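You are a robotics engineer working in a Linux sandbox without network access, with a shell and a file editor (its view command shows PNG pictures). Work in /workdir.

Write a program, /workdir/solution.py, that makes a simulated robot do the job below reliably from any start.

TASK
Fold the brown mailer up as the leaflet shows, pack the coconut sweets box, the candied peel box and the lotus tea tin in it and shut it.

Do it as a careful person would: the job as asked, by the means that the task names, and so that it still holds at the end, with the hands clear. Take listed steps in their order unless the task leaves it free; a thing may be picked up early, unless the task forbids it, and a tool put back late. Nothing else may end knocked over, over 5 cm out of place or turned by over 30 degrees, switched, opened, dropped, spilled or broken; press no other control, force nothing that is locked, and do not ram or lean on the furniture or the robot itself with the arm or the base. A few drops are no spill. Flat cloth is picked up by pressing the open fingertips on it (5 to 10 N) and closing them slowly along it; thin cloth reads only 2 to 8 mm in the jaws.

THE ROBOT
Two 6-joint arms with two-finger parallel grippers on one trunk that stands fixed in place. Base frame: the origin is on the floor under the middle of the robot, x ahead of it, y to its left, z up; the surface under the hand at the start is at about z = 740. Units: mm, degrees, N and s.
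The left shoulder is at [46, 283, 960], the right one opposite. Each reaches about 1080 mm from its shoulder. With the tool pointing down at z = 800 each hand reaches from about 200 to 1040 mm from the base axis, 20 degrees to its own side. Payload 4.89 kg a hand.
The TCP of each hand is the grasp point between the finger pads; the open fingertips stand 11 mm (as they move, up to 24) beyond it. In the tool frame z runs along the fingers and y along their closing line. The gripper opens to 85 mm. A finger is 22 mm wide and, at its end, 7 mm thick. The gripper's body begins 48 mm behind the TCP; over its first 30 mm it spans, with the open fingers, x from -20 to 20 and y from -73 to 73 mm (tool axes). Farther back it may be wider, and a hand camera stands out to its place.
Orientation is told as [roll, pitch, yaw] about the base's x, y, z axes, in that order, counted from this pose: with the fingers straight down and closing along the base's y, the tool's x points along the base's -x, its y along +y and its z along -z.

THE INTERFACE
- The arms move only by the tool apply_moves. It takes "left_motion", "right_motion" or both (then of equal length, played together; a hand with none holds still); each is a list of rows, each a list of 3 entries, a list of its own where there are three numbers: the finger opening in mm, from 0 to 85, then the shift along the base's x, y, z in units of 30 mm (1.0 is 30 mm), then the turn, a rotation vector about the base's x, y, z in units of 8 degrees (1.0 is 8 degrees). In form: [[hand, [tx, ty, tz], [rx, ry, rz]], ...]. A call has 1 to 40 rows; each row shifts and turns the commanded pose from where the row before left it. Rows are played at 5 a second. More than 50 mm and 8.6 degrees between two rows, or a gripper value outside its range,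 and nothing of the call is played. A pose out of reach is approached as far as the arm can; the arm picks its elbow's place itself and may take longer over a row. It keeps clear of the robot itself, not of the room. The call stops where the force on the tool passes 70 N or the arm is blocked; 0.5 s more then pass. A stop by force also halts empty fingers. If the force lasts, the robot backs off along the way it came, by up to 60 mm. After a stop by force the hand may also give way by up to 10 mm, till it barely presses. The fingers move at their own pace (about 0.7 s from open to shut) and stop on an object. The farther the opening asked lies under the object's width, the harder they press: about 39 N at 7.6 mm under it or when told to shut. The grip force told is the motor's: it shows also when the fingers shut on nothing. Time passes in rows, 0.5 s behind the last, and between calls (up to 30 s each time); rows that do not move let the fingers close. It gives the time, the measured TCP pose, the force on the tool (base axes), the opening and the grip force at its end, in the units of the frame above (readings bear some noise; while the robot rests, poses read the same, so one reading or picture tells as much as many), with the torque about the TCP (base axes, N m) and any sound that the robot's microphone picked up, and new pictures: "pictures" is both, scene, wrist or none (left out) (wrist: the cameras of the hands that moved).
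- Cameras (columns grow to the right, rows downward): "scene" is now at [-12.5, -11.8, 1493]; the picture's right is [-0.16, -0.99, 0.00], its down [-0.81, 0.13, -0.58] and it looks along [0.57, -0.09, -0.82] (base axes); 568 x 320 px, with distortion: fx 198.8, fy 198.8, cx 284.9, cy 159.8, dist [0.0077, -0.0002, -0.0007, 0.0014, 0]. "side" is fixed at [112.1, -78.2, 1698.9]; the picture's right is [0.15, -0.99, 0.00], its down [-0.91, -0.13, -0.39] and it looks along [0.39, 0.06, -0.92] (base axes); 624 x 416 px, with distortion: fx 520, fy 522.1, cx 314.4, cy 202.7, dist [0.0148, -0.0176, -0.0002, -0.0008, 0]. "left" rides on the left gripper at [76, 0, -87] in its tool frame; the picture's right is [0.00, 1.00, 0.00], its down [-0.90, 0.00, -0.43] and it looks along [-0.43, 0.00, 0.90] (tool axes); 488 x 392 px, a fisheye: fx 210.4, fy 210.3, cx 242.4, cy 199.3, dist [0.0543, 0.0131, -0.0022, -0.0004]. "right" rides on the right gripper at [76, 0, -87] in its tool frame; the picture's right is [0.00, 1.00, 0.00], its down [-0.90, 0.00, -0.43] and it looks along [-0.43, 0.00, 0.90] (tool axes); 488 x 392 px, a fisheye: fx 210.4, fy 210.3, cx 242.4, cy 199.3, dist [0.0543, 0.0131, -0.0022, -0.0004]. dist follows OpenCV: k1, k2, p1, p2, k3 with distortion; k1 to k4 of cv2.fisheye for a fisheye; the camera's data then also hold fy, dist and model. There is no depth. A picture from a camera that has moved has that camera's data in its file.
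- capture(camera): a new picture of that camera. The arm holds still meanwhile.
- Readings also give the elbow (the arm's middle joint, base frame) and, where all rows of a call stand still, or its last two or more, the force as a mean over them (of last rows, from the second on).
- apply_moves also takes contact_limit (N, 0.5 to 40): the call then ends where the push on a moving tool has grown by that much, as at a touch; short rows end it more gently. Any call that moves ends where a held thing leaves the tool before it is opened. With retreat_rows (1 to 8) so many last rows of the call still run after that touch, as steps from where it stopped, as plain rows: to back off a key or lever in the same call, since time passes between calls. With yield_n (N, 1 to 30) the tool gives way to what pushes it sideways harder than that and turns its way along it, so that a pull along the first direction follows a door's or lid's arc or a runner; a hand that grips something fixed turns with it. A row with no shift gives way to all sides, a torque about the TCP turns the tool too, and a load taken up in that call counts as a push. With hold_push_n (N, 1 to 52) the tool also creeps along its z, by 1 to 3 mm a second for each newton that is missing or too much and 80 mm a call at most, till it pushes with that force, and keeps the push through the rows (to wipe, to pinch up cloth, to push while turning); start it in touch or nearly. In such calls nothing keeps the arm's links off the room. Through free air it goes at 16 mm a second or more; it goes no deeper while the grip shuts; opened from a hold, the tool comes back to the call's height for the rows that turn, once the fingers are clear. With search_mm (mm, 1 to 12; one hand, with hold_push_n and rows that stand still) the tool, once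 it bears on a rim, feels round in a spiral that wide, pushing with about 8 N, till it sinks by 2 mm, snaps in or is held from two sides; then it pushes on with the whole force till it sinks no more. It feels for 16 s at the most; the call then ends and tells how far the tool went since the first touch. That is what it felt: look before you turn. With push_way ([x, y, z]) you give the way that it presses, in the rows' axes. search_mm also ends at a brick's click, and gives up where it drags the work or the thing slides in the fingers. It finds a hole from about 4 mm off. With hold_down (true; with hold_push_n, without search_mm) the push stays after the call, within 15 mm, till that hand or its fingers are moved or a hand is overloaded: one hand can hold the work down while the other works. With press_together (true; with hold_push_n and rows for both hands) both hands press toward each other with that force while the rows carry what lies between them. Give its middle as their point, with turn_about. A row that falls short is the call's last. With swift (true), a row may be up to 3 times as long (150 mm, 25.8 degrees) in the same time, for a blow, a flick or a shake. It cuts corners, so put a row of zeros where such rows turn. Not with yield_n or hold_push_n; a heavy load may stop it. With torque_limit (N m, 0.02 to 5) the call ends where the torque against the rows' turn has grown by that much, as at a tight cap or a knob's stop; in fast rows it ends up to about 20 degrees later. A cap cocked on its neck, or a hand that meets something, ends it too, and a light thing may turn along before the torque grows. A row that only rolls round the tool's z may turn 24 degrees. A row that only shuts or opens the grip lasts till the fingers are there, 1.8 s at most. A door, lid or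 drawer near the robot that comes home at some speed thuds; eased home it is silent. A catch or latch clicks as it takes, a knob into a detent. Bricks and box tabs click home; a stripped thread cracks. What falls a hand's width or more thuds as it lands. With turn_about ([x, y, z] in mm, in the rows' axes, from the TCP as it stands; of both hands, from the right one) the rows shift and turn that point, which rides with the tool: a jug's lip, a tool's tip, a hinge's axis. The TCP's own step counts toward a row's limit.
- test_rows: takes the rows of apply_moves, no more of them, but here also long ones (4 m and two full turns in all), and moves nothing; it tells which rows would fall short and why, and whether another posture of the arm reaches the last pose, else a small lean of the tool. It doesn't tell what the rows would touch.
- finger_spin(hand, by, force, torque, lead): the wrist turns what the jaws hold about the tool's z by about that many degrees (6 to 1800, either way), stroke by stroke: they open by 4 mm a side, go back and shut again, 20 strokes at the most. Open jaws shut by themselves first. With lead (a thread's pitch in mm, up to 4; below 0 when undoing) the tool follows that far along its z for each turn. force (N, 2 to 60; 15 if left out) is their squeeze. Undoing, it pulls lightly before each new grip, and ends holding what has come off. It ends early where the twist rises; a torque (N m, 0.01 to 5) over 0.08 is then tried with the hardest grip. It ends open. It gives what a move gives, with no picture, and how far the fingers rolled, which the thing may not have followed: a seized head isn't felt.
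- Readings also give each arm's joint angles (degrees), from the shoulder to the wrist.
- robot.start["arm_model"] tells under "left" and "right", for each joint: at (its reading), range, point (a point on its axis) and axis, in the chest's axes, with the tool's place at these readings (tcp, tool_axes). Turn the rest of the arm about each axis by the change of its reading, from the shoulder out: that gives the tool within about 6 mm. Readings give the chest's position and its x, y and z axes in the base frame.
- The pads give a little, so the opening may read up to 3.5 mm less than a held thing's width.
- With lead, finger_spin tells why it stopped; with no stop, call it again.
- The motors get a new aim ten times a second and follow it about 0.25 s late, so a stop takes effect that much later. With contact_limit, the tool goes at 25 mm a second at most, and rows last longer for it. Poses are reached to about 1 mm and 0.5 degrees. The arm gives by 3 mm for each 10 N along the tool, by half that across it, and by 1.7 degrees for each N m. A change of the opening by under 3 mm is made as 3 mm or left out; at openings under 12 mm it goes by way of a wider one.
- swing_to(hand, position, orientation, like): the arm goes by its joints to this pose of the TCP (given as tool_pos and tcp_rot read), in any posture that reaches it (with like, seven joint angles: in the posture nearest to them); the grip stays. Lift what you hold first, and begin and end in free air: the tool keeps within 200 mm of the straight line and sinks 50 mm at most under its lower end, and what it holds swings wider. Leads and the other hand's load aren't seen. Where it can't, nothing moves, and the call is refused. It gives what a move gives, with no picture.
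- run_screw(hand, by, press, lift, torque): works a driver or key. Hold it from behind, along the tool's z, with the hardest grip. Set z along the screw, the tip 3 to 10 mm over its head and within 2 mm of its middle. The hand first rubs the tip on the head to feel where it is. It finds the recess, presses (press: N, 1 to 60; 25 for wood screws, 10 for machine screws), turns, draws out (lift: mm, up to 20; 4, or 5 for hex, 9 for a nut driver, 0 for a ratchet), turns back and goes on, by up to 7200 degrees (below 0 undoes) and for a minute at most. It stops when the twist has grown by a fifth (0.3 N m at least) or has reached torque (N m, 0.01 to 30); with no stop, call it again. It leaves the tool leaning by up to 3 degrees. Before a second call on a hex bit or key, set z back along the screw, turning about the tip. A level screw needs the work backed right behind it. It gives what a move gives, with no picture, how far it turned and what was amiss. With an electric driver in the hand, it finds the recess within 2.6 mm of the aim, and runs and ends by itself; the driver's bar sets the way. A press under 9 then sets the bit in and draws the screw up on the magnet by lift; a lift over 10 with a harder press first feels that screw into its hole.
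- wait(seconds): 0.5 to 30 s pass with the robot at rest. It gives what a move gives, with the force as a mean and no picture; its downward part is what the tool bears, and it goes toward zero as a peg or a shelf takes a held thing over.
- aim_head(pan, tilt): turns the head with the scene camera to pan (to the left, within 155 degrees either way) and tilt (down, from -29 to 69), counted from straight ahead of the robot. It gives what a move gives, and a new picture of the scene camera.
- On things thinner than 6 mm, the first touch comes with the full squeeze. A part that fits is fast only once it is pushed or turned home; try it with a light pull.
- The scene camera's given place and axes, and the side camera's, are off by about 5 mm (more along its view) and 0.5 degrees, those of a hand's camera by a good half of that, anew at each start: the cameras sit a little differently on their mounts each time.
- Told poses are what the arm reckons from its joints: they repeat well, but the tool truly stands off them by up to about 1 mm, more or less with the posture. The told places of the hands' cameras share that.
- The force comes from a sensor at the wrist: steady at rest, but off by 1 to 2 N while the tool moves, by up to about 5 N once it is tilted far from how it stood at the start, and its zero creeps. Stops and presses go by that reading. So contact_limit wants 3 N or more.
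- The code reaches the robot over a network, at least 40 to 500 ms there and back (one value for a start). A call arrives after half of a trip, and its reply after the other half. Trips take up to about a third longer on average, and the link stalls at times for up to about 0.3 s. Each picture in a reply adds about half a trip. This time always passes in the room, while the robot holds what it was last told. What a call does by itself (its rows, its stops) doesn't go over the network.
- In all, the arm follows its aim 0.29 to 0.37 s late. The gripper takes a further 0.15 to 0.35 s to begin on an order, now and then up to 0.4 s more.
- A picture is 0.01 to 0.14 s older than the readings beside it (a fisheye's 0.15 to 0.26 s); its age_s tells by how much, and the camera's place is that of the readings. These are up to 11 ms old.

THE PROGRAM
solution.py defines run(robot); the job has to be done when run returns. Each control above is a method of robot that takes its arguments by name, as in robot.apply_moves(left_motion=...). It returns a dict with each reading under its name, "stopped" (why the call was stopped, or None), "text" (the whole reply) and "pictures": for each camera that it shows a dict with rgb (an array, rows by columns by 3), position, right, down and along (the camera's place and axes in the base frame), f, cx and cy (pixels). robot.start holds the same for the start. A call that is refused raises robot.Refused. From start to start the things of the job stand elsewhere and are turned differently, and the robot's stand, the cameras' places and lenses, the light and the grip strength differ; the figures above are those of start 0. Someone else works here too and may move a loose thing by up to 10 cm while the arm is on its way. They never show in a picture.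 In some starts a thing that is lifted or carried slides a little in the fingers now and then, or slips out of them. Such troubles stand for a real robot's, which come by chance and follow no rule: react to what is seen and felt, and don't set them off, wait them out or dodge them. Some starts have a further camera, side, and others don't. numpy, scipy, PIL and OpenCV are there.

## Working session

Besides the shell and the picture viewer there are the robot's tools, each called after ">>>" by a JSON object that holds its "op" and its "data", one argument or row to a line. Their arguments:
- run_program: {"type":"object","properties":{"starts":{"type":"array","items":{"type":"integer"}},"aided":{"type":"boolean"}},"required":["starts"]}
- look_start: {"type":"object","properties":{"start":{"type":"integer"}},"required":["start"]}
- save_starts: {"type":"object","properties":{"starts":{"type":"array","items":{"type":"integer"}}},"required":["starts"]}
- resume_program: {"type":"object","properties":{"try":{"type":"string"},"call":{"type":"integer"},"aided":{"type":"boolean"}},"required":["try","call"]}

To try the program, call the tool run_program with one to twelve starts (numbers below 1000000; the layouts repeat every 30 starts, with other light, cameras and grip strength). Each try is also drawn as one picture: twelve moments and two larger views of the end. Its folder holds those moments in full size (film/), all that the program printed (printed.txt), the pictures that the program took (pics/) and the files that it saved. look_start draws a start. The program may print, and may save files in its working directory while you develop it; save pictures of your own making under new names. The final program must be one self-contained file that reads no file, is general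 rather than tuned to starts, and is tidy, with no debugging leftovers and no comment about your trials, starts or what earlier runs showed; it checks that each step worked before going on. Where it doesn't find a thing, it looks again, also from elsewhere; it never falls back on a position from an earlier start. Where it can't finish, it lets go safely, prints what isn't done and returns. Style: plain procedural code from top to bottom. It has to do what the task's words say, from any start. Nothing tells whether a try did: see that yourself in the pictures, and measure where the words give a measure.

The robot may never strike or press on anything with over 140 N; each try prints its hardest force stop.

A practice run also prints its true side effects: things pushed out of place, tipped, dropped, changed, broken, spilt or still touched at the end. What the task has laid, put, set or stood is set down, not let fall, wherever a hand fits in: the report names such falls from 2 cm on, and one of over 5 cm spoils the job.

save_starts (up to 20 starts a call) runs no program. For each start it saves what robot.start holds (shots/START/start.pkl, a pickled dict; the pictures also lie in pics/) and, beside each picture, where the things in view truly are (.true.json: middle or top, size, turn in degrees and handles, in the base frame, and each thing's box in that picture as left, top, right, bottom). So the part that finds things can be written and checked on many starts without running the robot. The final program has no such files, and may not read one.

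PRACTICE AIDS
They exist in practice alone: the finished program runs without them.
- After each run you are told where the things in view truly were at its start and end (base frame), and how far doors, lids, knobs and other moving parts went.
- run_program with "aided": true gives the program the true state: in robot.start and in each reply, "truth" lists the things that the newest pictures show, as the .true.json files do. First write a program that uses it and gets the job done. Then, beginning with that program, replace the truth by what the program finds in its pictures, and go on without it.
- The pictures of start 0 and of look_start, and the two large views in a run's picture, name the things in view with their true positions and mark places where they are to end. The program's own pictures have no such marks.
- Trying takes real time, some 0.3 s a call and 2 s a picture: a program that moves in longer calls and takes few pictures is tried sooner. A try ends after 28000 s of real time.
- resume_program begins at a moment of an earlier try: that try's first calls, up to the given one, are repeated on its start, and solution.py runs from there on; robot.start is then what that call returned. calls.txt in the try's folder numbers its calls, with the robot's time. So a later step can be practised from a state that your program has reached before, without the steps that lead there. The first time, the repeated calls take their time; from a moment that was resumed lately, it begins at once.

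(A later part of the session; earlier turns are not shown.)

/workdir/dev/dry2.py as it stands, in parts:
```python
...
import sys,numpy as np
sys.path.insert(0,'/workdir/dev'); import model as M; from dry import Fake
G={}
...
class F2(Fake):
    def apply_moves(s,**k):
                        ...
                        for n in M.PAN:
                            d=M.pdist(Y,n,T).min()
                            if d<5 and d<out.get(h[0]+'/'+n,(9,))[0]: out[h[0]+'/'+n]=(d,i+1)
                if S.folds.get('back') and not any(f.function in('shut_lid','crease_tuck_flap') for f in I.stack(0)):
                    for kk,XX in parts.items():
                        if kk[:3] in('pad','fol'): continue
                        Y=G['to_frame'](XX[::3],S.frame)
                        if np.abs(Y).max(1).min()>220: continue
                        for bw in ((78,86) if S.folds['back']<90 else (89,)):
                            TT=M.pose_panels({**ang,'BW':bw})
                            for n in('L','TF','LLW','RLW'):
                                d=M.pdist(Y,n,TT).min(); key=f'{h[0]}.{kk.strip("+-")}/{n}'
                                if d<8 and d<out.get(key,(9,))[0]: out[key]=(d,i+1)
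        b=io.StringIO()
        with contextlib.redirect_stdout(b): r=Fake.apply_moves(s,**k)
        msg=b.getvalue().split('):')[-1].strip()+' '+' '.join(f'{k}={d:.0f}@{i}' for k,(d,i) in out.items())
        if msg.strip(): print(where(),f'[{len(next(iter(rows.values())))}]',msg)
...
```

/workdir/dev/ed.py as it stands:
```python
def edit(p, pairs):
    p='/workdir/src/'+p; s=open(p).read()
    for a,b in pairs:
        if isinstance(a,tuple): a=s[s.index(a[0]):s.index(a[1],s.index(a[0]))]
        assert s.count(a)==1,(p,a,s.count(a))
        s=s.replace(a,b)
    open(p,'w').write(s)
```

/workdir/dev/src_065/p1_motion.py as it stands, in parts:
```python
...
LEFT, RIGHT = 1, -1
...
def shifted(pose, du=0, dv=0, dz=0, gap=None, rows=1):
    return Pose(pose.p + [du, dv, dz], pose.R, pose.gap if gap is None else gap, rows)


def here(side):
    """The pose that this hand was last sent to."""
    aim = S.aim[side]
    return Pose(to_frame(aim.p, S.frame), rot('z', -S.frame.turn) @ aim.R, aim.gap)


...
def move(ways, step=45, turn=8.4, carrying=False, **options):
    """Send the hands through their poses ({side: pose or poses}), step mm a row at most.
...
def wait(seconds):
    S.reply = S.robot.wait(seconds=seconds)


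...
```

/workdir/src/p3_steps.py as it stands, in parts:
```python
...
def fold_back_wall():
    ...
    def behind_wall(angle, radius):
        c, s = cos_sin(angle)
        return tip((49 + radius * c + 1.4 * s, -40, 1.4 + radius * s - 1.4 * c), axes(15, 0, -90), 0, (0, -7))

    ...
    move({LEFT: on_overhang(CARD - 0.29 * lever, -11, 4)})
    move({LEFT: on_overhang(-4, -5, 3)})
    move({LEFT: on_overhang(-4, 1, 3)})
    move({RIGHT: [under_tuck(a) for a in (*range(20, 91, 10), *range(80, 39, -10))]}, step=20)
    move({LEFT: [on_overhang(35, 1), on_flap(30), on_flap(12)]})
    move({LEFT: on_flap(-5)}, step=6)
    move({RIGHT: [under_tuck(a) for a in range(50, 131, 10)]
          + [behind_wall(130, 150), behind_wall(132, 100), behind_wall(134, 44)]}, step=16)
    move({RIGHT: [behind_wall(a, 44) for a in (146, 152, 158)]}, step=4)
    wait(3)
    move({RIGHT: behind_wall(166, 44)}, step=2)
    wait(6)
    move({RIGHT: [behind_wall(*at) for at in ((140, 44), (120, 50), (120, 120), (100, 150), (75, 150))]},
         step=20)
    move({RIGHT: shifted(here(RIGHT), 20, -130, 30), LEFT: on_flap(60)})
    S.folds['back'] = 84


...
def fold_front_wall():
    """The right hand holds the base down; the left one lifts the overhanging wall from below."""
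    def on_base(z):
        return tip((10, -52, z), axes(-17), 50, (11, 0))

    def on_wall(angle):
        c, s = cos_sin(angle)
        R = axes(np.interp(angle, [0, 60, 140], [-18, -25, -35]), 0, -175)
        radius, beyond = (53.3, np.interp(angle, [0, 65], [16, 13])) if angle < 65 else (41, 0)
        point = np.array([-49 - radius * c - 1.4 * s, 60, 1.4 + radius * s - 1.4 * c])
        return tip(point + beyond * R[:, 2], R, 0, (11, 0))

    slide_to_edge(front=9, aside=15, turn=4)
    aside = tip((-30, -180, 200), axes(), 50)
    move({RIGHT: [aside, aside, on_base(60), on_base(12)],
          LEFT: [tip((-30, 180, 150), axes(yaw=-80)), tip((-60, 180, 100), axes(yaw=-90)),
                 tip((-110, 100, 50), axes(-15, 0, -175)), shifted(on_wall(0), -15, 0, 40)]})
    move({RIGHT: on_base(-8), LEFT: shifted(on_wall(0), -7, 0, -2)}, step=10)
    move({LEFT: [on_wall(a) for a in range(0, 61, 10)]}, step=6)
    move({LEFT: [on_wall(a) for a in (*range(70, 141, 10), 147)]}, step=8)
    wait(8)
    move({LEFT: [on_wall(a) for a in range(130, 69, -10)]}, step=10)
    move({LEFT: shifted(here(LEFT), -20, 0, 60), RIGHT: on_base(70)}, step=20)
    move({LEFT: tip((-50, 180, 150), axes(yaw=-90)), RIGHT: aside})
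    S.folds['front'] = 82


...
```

```bash
cd /workdir && sed -i 's/for bw in ((78,86) if/for bw in ((78,86,94) if/' dev/dry2.py && time python3 dev/dry2.py 350 0 | cut -c1-220 | head -60; cat dev/model.py | head -80
```

```text
fold_front_wall:150 [25]  r.box/TF=-1@23 r.box/L=-1@25 r.box/RLW=7@25
fold_front_wall:153 [5]  r.box/L=-1@2 r.box/TF=0@1 r.box/RLW=7@2
fold_front_wall:158 [4]  r.box/L=-1@1 r.box/TF=-1@2 r.box/RLW=7@1
fold_front_wall:159 [11]  r.box/TF=3@1
fold_ears:183 [22]  r.box/RLW=-1@20 r.box/L=-0@22 r.box/TF=3@22
fold_ears:185 [14]  r.box/L=4@1 r.box/RLW=-1@1
fold_ears:183 [22]  l.box/LLW=-1@20 l.box/L=-0@22 l.box/TF=3@22
fold_ears:185 [14]  l.box/L=4@1 l.box/LLW=-1@1
raise_side_wall:254 [12] hands=6@12 l.box/TF=-1@12
raise_side_wall:256 [10]  l.box/TF=-1@1
lock_side_wall:271>square_back_wall:205 [5]  l.spring/TF=6@4 l.link/TF=2@5
lock_side_wall:271>square_back_wall:207 [5]  l.spring/TF=5@1
lock_side_wall:277 [3]  l.box/L=0@3 l.box/TF=-1@3 l.box/LLW=7@3
lock_side_wall:277 [3]  l.box/L=-1@2 l.box/TF=-1@2 l.box/LLW=-1@3
lock_side_wall:277 [3]  l.box/L=-1@1 l.box/TF=-0@1 l.box/LLW=-1@1
lock_side_wall:279 [4]  l.box/L=-1@1 l.box/TF=1@1 l.box/LLW=-1@1
lock_side_wall:279 [4]  l.box/L=-1@4 l.box/TF=1@4 l.box/LLW=-1@4
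lock_side_wall:279 [4]  l.box/L=-1@4 l.box/TF=1@4 l.box/LLW=-1@4
lock_side_wall:279 [4]  l.box/L=-1@4 l.box/TF=1@4 l.box/LLW=-1@4
lock_side_wall:281 [9]  l.box/L=-1@6 l.box/TF=-1@6 l.box/LLW=-1@5
lock_side_wall:283 [4]  l.box/TF=0@3
lock_side_wall:284 [1]  l.box/TF=2@1
lock_side_wall:285 [3]  l.box/TF=6@1
raise_side_wall:254 [12] hands=6@12 
fold_wing:314 [4]  r.body/TF=5@4
fold_wing:315 [2]  r.spring/TF=-1@1 r.body/TF=5@1
fold_wing:319 [2]  r.body/TF=5@1
fold_wing:314 [4]  l.body/TF=5@4
fold_wing:315 [2]  l.spring/TF=-1@1 l.body/TF=5@1
fold_wing:319 [2]  l.body/TF=5@1
crease_tuck_flap:353 [15] l.w2/table=58@15 
crease_tuck_flap:354 [9] l.w2/table=50@9 
shut_lid:390 [6] hands=14@6 
shut_lid:391 [17] hands=11@1 
t 596.8000000000008 calls 247 {'lotu': [130.0, -273.0], 'coco': [241.0, 260.0], 'cand': [208.0, -287.0]}
low sweep 0:19..159 25:-84..159 50:-164..138 75:-164..155 100:-189..237 125:-181..233 150:-142..133 175:-130..135 200:-89..139 225:-85..116 250:-129..-91 275:-179..-76 300:-181..-85 325:-171..-123
import numpy as np, pickle, cv2
from scipy.spatial.transform import Rotation as Rot
from scipy.spatial import ConvexHull, cKDTree
R0=np.diag([-1.,1,-1])
def rot(ax,a): return Rot.from_euler(ax,a,degrees=True).as_matrix()
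AM=pickle.load(open('/workdir/shots/0/start.pkl','rb'))['arm_model']
J=[0,1,3,4,5,6]
def fk(h,q):
    m=AM[h]; R=np.eye(3); t=np.zeros(3); P=[];A=[]
    for j in J:
        p=np.array(m['point'][j]); a=np.array(m['axis'][j]); a=a/np.linalg.norm(a)
        P.append(R@p+t+[0,0,960]); A.append(R@a)
        Q=Rot.from_rotvec(a*np.radians(q[j]-m['at'][j])).as_matrix()
        t=R@(p-Q@p)+t; R=R@Q
    return R@np.array(m['tcp'])+t+[0,0,960], R@np.array(m['tool_axes']).T, np.array(P), np.array(A)
def ik(h,p,R,q):
    q=np.array(q,float)
    for i in range(60):
        x,Q,P,A=fk(h,q)
        e=np.r_[(p-x)/300,Rot.from_matrix(R@Q.T).as_rotvec()]
        if np.linalg.norm(e)<2e-4: break
        Jm=np.vstack([np.cross(A,x-P).T/300,A.T])
        d=np.linalg.solve(Jm.T@Jm+1e-4*np.eye(6),Jm.T@e); d*=min(1,0.2/np.abs(d).max())
        q[J]+=np.degrees(d)
    return q,np.linalg.norm(e)
def capsules(h,q):
    x,R,P,A=fk(h,q); s=1 if h=='left' else -1
    n=-A[1]*s   # towards the inside
    return {'base':(P[0]-[0,0,160],P[0]+[0,0,20],62),'upper':(P[1],P[2]+n*131,58),'elbow':(P[2],P[2]+n*131,60),'fore':(P[2],P[3],44),
      'w1':(P[3]-n*15,P[4],44),'w2':(P[4]-(P[5]+R[:,2]*-100-P[4])*0.15,P[5]-R[:,2]*100,44),'w3':(x-R[:,2]*255,x-R[:,2]*135,41)}
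def segdist(a,b,c,d):
    t=np.linspace(0,1,25)[:,None]; X=a+(b-a)*t
    return ptseg(X,c,d).min()
def ptseg(X,c,d):
    e=d-c; s=np.clip((X-c)@e/(e@e+1e-9),0,1); return np.linalg.norm(X-c-s[:,None]*e,axis=1)
def tipoff(g): return 11+np.sqrt(57.5**2-(37-(85.4-g)/2)**2)-44
def surf(V,d=3.0):
    V=np.array(V,float); H=ConvexHull(V); out=[]
    for s in H.simplices:
        a,b,c=V[s]; n=int(max(np.linalg.norm(b-a),np.linalg.norm(c-a),np.linalg.norm(c-b))/d)+1
        i,j=np.meshgrid(np.arange(n+1),np.arange(n+1)); k=i+j<=n
        out.append(a+np.outer(i[k]/n,b-a)+np.outer(j[k]/n,c-a))
    X=np.vstack(out); _,k=np.unique(np.round(X/(d*.7)),axis=0,return_index=True)
    return np.vstack([X[k],V])
_C={}
def hand(g):
    g=round(g)
    if g in _C: return _C[g]
    t=tipoff(g); y=g/2; out={}
    def bx(X,Y,Z): return [(x,y,z) for x in X for y in Y for z in Z]
    def link(a,b,w,r=6): return [(x,p[0]+r*np.cos(k),p[1]+r*np.sin(k)) for x in(-w,w) for p in(a,b) for k in np.arange(6)*np.pi/3]
    a=0.8*(85.4-g)/85.4; de=(30.6+31.5*np.cos(a)+3.8*np.sin(a),-83.5+31.5*np.sin(a)-3.8*np.cos(a)); de=(de[0]+4,de[1]-4)
    parts={'pad':bx((-11,11),(y,y+7.5),(t-37.5,t)),
      'fol':bx((-7,7),(y+7,y+13),(t-7,))+bx((-14,14),(y+2,y+31),(t-46,t-57)),
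      'link':link((y+25.4,t-51),de,16),'spring':link((13.2,-77.5),(y+7.4,t-46.5),19,5)}
    for k,V in parts.items():
        X=surf(V,2.0 if k=='pad' else 3); out[k+'+']=X; out[k+'-']=X*[1,-1,1]
    cyl=[(38*np.cos(k),38*np.sin(k),z) for z in(-95,-160) for k in np.arange(12)*np.pi/6]
    out['body']=surf(bx((-15,15),(-18,18),(-50,))+bx((-20,20),(-43,43),(-85,))+cyl,5)
    out['cam']=surf([(x,y,z) for y in(-19,19) for x,z in((62,-94),(81,-85),(100,-113),(80,-122))]+bx((38,),(-5,5),(-120,-130)),5)
    out['box']=surf(bx((-32,-56),(-22,22),(-85,-120)),5)
    out['wrist']=surf([(41*np.cos(k),41*np.sin(k),z) for z in(-160,-290) for k in np.arange(12)*np.pi/6],8)
    _C[g]=out; return out
# panels: name: (parent, hinge point, axis, outline in flat coordinates)
def panels():
    P={'B':(None,None,None,[(-49,-93),(49,-93),(49,93),(-49,93)]),
     'FW':('B',(-49,0),(0,1,0),[(-49,-89.5),(-49,89.5),(-102.3,89.5),(-102.3,-89.5)]),
     'BW':('B',(49,0),(0,-1,0),[(49,-89.5),(101,-89.5),(101,89.5),(49,89.5)]),
     'L':('BW',(101,0),(0,-1,0),[(101,-82),(196.5,-82),(196.5,82),(101,82)]),
     'TF':('L',(196.5,0),(0,-1,0),[(196.5,-77),(226,-77),(239,-71),(244,-57),(244,57),(239,71),(226,77),(196.5,77)])}
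    for n,s in(('L',1),('R',-1)):
        m=lambda pts:[(u,v*s) for u,v in pts]; ax=(s,0,0)
        P[n+'FE']=('FW',(0,89.5*s),ax,m([(-52,89.5),(-52,134.5),(-85,134.5),(-99.5,110),(-100.5,89.5)]))
        P[n+'BE']=('BW',(0,89.5*s),ax,m([(52,89.5),(52,134.5),(84,134.5),(99,110),(100,89.5)]))
        P[n+'LW']=('L',(0,82*s),ax,m([(104,82),(109,99),(122,112),(145,126),(176,126),(190,82)]))
        P[n+'OW']=('B',(0,93*s),ax,m([(-50.5,93),(50.5,93),(50.5,146.5),(-50.5,146.5)]))
        P[n+'WT']=(n+'OW',(0,146.5*s),ax,m([(-47,146.5),(47,146.5),(47,153.5),(-47,153.5)]))
        P[n+'IW']=(n+'WT',(0,153.5*s),ax,m([(-46.5,153.5),(46.5,153.5),(44.5,205),(-44.5,205)]))
    return P
PAN=panels()
real	0m34.908s
user	0m34.661s
sys	0m0.330s
```

```bash
cd /workdir && for r in 067_start90 066_start89; do echo $r; grep -E 'fold_back_wall|fold_front_wall|square_back|fold_ears' runs/$r*/full.txt | sed -E 's/<\w+:[0-9]+//; s/\{l: //; s/,r: //' | cut -c1-170 | sed -n '9,32p'; done; ls runs | tail -16
```

```text
067_start90
60 t78 fold_back_wall:722 [0,-1,2][0,-1,0]} g84.7,0.0  box[-1,-1],-0 tz59 
61 t79 fold_back_wall:723 [-1,1,2][0,-1,0]} g85.1,0.0  box[0,-1],-0 tz41 
62 t81 fold_back_wall:724 [-2,2,6][0,-1,0]} g85.5,0.0 BW=4 L=3 box[0,-1],-0 tz40 
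63 t82 fold_back_wall:725 [1,3,13][0,-2,-1]} g85.9,0.0 BW=8 L=6 box[1,-1],-0 tz39 
64 t88 fold_back_wall:726 [1,3,13][1,0,0]} g85.9,0.0 BW=37 box[1,-1],-0 
65 t90 fold_back_wall:727 [0,0,-1][0,1,0]} g60.4,0.0 BW=37 box[-1,0],-0 
66 t91 fold_back_wall:728 [-1,0,15][1,1,0]} g62.7,0.0 BW=37 box[-1,0],-0 
67 t99 fold_back_wall:729 [-1,0,14][1,1,3]} g62.7,0.0 BW=126 box[-1,0],-0 
68 t101 fold_back_wall:731 [-1,0,14][3,-1,18]} g62.7,0.0 BW=141 LBE=-7 RBE=-7 box[-1,0],-0 
69 t104 fold_back_wall:732 [-1,0,14][2,0,13]} g62.7,0.0 BW=145 LBE=-20 RBE=-20 box[-1,0],-0 
70 t106 fold_back_wall:733 [-1,0,13][1,-1,23]} g62.7,0.0 BW=148 LBE=-25 RBE=-25 box[-1,0],-0 
71 t113 fold_back_wall:734 [-1,0,14][-1,0,15]} g62.7,0.0 BW=154 LBE=-48 RBE=-48 box[-1,0],-0 
72 t116 fold_back_wall:735 [-1,0,14][-1,-1,0]} g62.7,0.0 BW=91 LBE=-20 RBE=-20 box[-2,0],-0 
73 t117 fold_back_wall:737 [1,0,-1][0,0,0]} g60.4,0.0 BW=91 LBE=-20 RBE=-20 box[-2,0],-0 STOP stopped in row 3 (left hand): the held thing left the tool; the commanded p
74 t118 fold_back_wall:737 [0,0,0][0,0,0]} g60.4,0.0 BW=91 LBE=-20 RBE=-20 box[-2,0],-0 
79 t129 fold_front_wall:759 [0,0,0][1,-1,1]} g0.0,50.2 BW=91 RBE=-20 box[0,0],-0 
80 t131 fold_front_wall:762 [0,0,-1][-2,-2,26]} g0.0,54.3 BW=91 RBE=-20 box[0,0],-0 
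81 t134 fold_front_wall:763 [-4,1,-2][1,-2,24]} g0.0,54.0 BW=90 FW=54 RBE=-20 box[3,1],-2 
82 t137 fold_front_wall:764 [-6,0,7][2,-2,24]} g0.0,54.0 BW=90 FW=138 LFE=-5 RBE=-20 RFE=-5 box[3,1],-2 
83 t145 fold_front_wall:765 [-4,0,6][2,-2,24]} g0.0,54.0 BW=90 FW=139 LFE=-9 RBE=-20 RFE=-9 box[3,1],-2 
84 t148 fold_front_wall:766 [0,-1,-1][2,-2,24]} g0.0,54.0 BW=90 FW=82 RBE=-20 box[3,1],-2 
85 t149 fold_front_wall:767 [0,-1,-1][0,-1,0]} g0.0,50.2 BW=90 FW=82 RBE=-20 box[3,1],-2 STOP stopped in row 4 (right hand): the held thing left the tool; the commanded 
86 t150 fold_front_wall:767 [0,-1,-1][1,-1,1]} g0.0,50.2 BW=90 FW=82 RBE=-20 box[3,1],-2 
87 t153 fold_front_wall:768 [0,0,-1][1,-1,-1]} g0.0,50.2 LBE=-20 box[3,1],-2 
066_start89
90 t150 fold_back_wall:722 [0,-1,3][2,-1,0]} g85.2,0.0  box[-1,0],0 tz64 
91 t152 fold_back_wall:723 [0,0,3][3,-1,0]} g85.7,0.0  box[0,0],0 tz51 
92 t154 fold_back_wall:724 [-3,1,7][2,-1,0]} g85.7,0.0 BW=4 L=3 box[1,0],0 tz43 
93 t156 fold_back_wall:725 [-2,2,15][2,-1,-1]} g86.0,0.0 BW=9 L=7 box[1,0],0 tz41 
94 t162 fold_back_wall:726 [-1,2,14][1,0,1]} g86.0,0.0 BW=38 box[1,0],0 
95 t164 fold_back_wall:727 [-1,1,2][1,-1,0]} g60.0,0.0 BW=38 box[0,1],0 
96 t166 fold_back_wall:728 [-3,1,16][1,-1,0]} g62.7,0.0 BW=37 box[0,1],0 
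97 t173 fold_back_wall:729 [-3,1,17][1,1,3]} g62.7,0.0 BW=129 box[-1,1],0 
98 t176 fold_back_wall:731 [-2,1,16][5,-1,20]} g62.7,0.0 BW=142 LBE=-9 RBE=-9 box[-1,1],0 
99 t183 fold_back_wall:732 [-3,1,16][1,0,13]} g62.7,0.0 BW=148 LBE=-27 RBE=-27 box[-1,1],0 
100 t186 fold_back_wall:733 [-3,1,16][-1,1,0]} g62.7,0.0 BW=87 LBE=-11 RBE=-11 box[-1,1],-1 
101 t188 fold_back_wall:735 [-1,1,1][-1,1,0]} g60.4,0.0 BW=87 LBE=-11 RBE=-11 box[-1,1],-1 STOP stopped in row 3 (left hand): the held thing left the tool; the commanded 
102 t189 fold_back_wall:735 [-1,1,1][0,1,-1]} g60.4,0.0 BW=87 LBE=-11 RBE=-11 box[-1,1],-1 
107 t202 fold_front_wall:757 [-1,0,1][1,-2,1]} g0.0,50.0 BW=87 RBE=-11 box[1,0],-1 
108 t204 fold_front_wall:760 [-1,0,1][-2,-2,24]} g0.0,54.4 BW=87 RBE=-11 box[1,0],-1 
109 t208 fold_front_wall:761 [-6,0,1][2,-3,24]} g0.0,54.4 BW=86 FW=52 RBE=-11 box[4,1],-2 
110 t211 fold_front_wall:762 [-5,1,9][2,-2,24]} g0.0,54.4 BW=86 FW=137 LFE=-3 RBE=-11 RFE=-3 box[4,1],-2 
111 t220 fold_front_wall:763 [-4,1,8][2,-3,24]} g0.0,54.4 BW=86 FW=138 LFE=-6 RBE=-11 RFE=-6 box[4,1],-2 
112 t222 fold_front_wall:764 [0,0,1][2,-3,24]} g0.0,54.7 BW=86 FW=81 RBE=-11 box[4,1],-2 
113 t224 fold_front_wall:765 [0,0,0][1,-2,0]} g0.0,50.0 BW=86 FW=81 RBE=-11 box[4,1],-2 STOP stopped in row 3 (right hand): the held thing left the tool; the commanded 
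114 t225 fold_front_wall:765 [0,-1,0][1,-2,-1]} g0.0,50.0 BW=86 FW=81 RBE=-11 box[4,1],-2 
115 t228 fold_front_wall:766 [0,0,0][0,0,-1]} g0.0,50.0 LBE=-11 RBE=-11 box[4,1],-2 
127 t252 fold_ears:783 [-1,1,2][1,-2,1]} g2.7,0.0 BW=84 FW=89 LBE=-11 RBE=-11 box[0,-1],-0 
128 t258 fold_ears:784 [0,1,2][2,-4,0]} g3.2,0.0 BW=83 FW=89 RBE=142 box[0,0],1 
065_start81
065_start82
066_start108
066_start111
066_start68
066_start83
066_start84
066_start85
066_start86
066_start87
066_start88
066_start89
067_start83
067_start84
067_start90
067_start91
```

```bash
cd /workdir && cat > dev/t27.py <<'E'
import glob,re,sys
for d in sorted(glob.glob('runs/0[56]*')+glob.glob('runs/0[7-9]*')):
    if int(d.split('/')[1][:3])<int(sys.argv[1]): continue
    try: L=open(d+'/full.txt').read().split('\n')
    except: continue
    def bw(l):
        m=re.search(r'BW=(-?\d+)',l); return int(m.group(1)) if m else None
    fb=[l for l in L if 'fold_back_wall' in l and bw(l)]
    if not fb: continue
    mx=max(fb,key=bw)
    ff=[bw(l) for l in L if 'fold_front_wall' in l and bw(l)]
    rs=[bw(l) for l in L if 'raise_side_wall' in l and bw(l)]
    sq=[bw(l) for l in L if 'square_back' in l and bw(l)]
    lk=[bw(l) for l in L if 'lock_side_wall' in l and 'square' not in l and bw(l)]
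    seen=re.findall(r'back_wall_stands.*BW=(\S+)',open(d+'/log.txt').read())
    print(d[5:],'max',bw(mx),re.search(r'r: (\[.*?\])',mx).group(1),'rest',bw(fb[-1]),seen,'raise',rs[:1],'sq',sq[-1:],'lock',lk[:1],min(lk[:8]) if lk else '')
E
python3 dev/t27.py 56
```

```text
056_start44 max 148 [1,-1,14] rest 86 ['85'] raise [81] sq [86] lock [83] 83
056_start45 max 148 [2,-2,12] rest 86 ['83'] raise [81] sq [85] lock [83] 83
056_start46 max 147 [1,0,12] rest 86 ['83'] raise [80] sq [85] lock [83] 83
056_start47 max 147 [3,0,12] rest 86 ['83'] raise [80] sq [85] lock [82] 82
056_start48 max 147 [2,-1,11] rest 86 ['83'] raise [79] sq [85] lock [83] 83
056_start49 max 147 [0,-1,12] rest 86 ['83'] raise [80] sq [84] lock [82] 82
056_start50 max 147 [0,-3,13] rest 86 ['83'] raise [80] sq [86] lock [83] 83
056_start52 max 147 [1,-2,12] rest 86 ['83'] raise [79] sq [86] lock [84] 84
056_start53 max 146 [1,2,13] rest 86 ['83'] raise [80] sq [85] lock [82] 82
057_start51 max 147 [2,-3,12] rest 86 ['83'] raise [80] sq [86] lock [84] 84
057_start54 max 146 [1,0,11] rest 85 ['83'] raise [80] sq [85] lock [83] 83
057_start55 max 146 [2,0,12] rest 86 ['83'] raise [79] sq [84] lock [81] 81
057_start56 max 146 [1,-2,11] rest 85 ['82'] raise [78] sq [83] lock [82] 82
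057_start57 max 147 [3,-3,12] rest 86 ['83'] raise [78] sq [85] lock [83] 83
057_start58 max 147 [1,0,13] rest 86 ['84'] raise [80] sq [86] lock [83] 83
057_start59 max 147 [1,2,13] rest 86 ['83'] raise [80] sq [85] lock [83] 83
057_start60 max 146 [1,0,12] rest 85 ['83'] raise [79] sq [84] lock [81] 81
057_start61 max 147 [2,-1,12] rest 86 ['83'] raise [79] sq [85] lock [83] 83
058_start45 max 146 [1,-2,10] rest 85 ['81'] raise [79] sq [84] lock [82] 82
058_start57 max 147 [2,-1,13] rest 86 ['84'] raise [78] sq [85] lock [83] 83
058_start60 max 147 [1,-1,13] rest 86 ['83'] raise [80] sq [85] lock [83] 83
058_start62 max 147 [1,-1,13] rest 86 ['83'] raise [79] sq [85] lock [83] 83
058_start63 max 147 [2,-2,14] rest 86 ['83'] raise [80] sq [86] lock [84] 84
058_start64 max 147 [2,0,11] rest 86 ['84'] raise [80] sq [85] lock [83] 83
058_start65 max 147 [1,-1,12] rest 86 ['83'] raise [80] sq [86] lock [84] 84
058_start66 max 147 [3,-1,13] rest 86 ['83'] raise [79] sq [85] lock [83] 83
060_start54 max 146 [2,0,11] rest 85 ['83'] raise [79] sq [84] lock [82] 82
060_start55 max 146 [1,0,11] rest 86 ['82'] raise [79] sq [84] lock [82] 81
060_start56 max 144 [1,1,12] rest 84 ['81'] raise [78] sq [84] lock [82] 82
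060_start58 max 147 [1,-2,13] rest 86 ['84'] raise [80] sq [86] lock [84] 84
060_start59 max 147 [2,-1,12] rest 86 ['83'] raise [80] sq [85] lock [82] 82
060_start60 max 146 [2,-1,13] rest 85 ['82'] raise [80] sq [84] lock [82] 82
063_start67 max 147 [2,0,12] rest 86 ['83'] raise [80] sq [85] lock [83] 83
063_start68 max 146 [2,-1,12] rest 85 ['83'] raise [80] sq [85] lock [82] 82
063_start69 max 145 [1,-1,13] rest 85 ['82'] raise [79] sq [84] lock [81] 81
063_start70 max 148 [1,-2,14] rest 86 ['84'] raise [80] sq [86] lock [85] 85
063_start71 max 147 [1,-1,13] rest 86 ['83'] raise [81] sq [85] lock [84] 84
063_start72 max 146 [0,-1,13] rest 85 ['83'] raise [79] sq [85] lock [83] 83
063_start73 max 147 [2,-1,13] rest 85 ['83'] raise [80] sq [84] lock [82] 82
063_start74 max 148 [-1,-1,12] rest 86 ['84'] raise [81] sq [85] lock [83] 83
063_start75 max 146 [0,0,11] rest 85 ['83'] raise [79] sq [84] lock [82] 82
063_start76 max 145 [1,-1,11] rest 84 ['82'] raise [80] sq [84] lock [81] 81
065_start77 max 147 [2,0,12] rest 86 ['84'] raise [80] sq [85] lock [83] 83
065_start78 max 146 [2,-3,13] rest 85 ['83'] raise [80] sq [84] lock [81] 81
065_start79 max 147 [0,1,11] rest 86 ['83'] raise [79] sq [84] lock [83] 83
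065_start80 max 145 [2,-2,12] rest 85 ['82'] raise [79] sq [84] lock [83] 83
065_start81 max 148 [1,-2,13] rest 87 ['84'] raise [79] sq [85] lock [83] 83
065_start82 max 147 [1,1,12] rest 86 ['83'] raise [80] sq [84] lock [82] 82
066_start108 max 147 [2,-1,11] rest 86 ['83'] raise [80] sq [86] lock [84] 84
066_start111 max 147 [2,-1,11] rest 86 ['83'] raise [78] sq [85] lock [83] 83
066_start68 max 147 [2,-2,12] rest 86 ['83'] raise [80] sq [85] lock [83] 83
066_start83 max 144 [2,-1,11] rest 84 ['82'] raise [77] sq [83] lock [79] 79
066_start84 max 148 [2,-3,11] rest 86 ['83'] raise [79] sq [85] lock [83] 83
066_start85 max 147 [1,-2,13] rest 86 ['83'] raise [79] sq [84] lock [82] 82
066_start86 max 146 [0,0,11] rest 85 ['82'] raise [79] sq [84] lock [82] 82
066_start87 max 147 [1,0,13] rest 86 ['83'] raise [79] sq [86] lock [84] 84
066_start88 max 148 [3,-1,13] rest 86 ['84'] raise [78] sq [86] lock [84] 84
066_start89 max 148 [1,0,13] rest 87 ['84'] raise [80] sq [85] lock [83] 83
067_start83 max 153 [1,-1,15] rest 91 ['89'] raise [82] sq [89] lock [87] 87
067_start84 max 159 [0,1,10] rest 94 ['93'] raise [86] sq [84] lock [83] 83
067_start90 max 154 [-1,0,15] rest 91 ['88'] raise [84] sq [89] lock [89] 88
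067_start91 max 156 [-2,0,13] rest 92 ['91'] raise [84] sq [84] lock [84] 84
```

```bash
cd /workdir && python3 - <<'E'
import sys; sys.path.insert(0,'/workdir/dev'); from ed import edit
edit('p3_steps.py',[("""    move({RIGHT: [behind_wall(a, 44) for a in (146, 152, 158)]}, step=4)
    wait(3)
    move({RIGHT: behind_wall(166, 44)}, step=2)
    wait(6)
""","""    move({RIGHT: [behind_wall(a, 44) for a in (146, 152, 157, 161)]}, step=4)
    wait(6)
"""),
("move({RIGHT: [aside, aside, on_base(60), on_base(12)],","move({RIGHT: [aside, aside, shifted(on_base(50), -25), on_base(12)],"),
("move({LEFT: shifted(here(LEFT), -20, 0, 60), RIGHT: on_base(70)}, step=20)","move({LEFT: shifted(here(LEFT), -20, 0, 60), RIGHT: shifted(on_base(70), -15)}, step=20)"),
])
E
sed -i 's/for bw in ((78,86,94) if/for bw in ((78,86,90) if/' dev/dry2.py && python3 dev/dry2.py 350 0 | cut -c1-220 | head -14; python3 dev/mk.py
```

```text
fold_front_wall:148 [25]  r.box/L=5@25
fold_front_wall:151 [5]  r.box/L=5@5
fold_ears:181 [22]  r.box/RLW=6@19
fold_ears:183 [14]  r.box/RLW=6@2
fold_ears:181 [22]  l.box/LLW=6@19
fold_ears:183 [14]  l.box/LLW=6@2
raise_side_wall:252 [12] hands=6@12 
lock_side_wall:269>square_back_wall:203 [5]  l.spring/TF=6@4 l.link/TF=2@5
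lock_side_wall:269>square_back_wall:205 [5]  l.spring/TF=5@1
raise_side_wall:252 [12] hands=6@12 
fold_wing:312 [4]  r.body/TF=5@4
fold_wing:313 [2]  r.spring/TF=-1@1 r.body/TF=5@1
fold_wing:317 [2]  r.body/TF=5@1
fold_wing:312 [4]  l.body/TF=5@4
```

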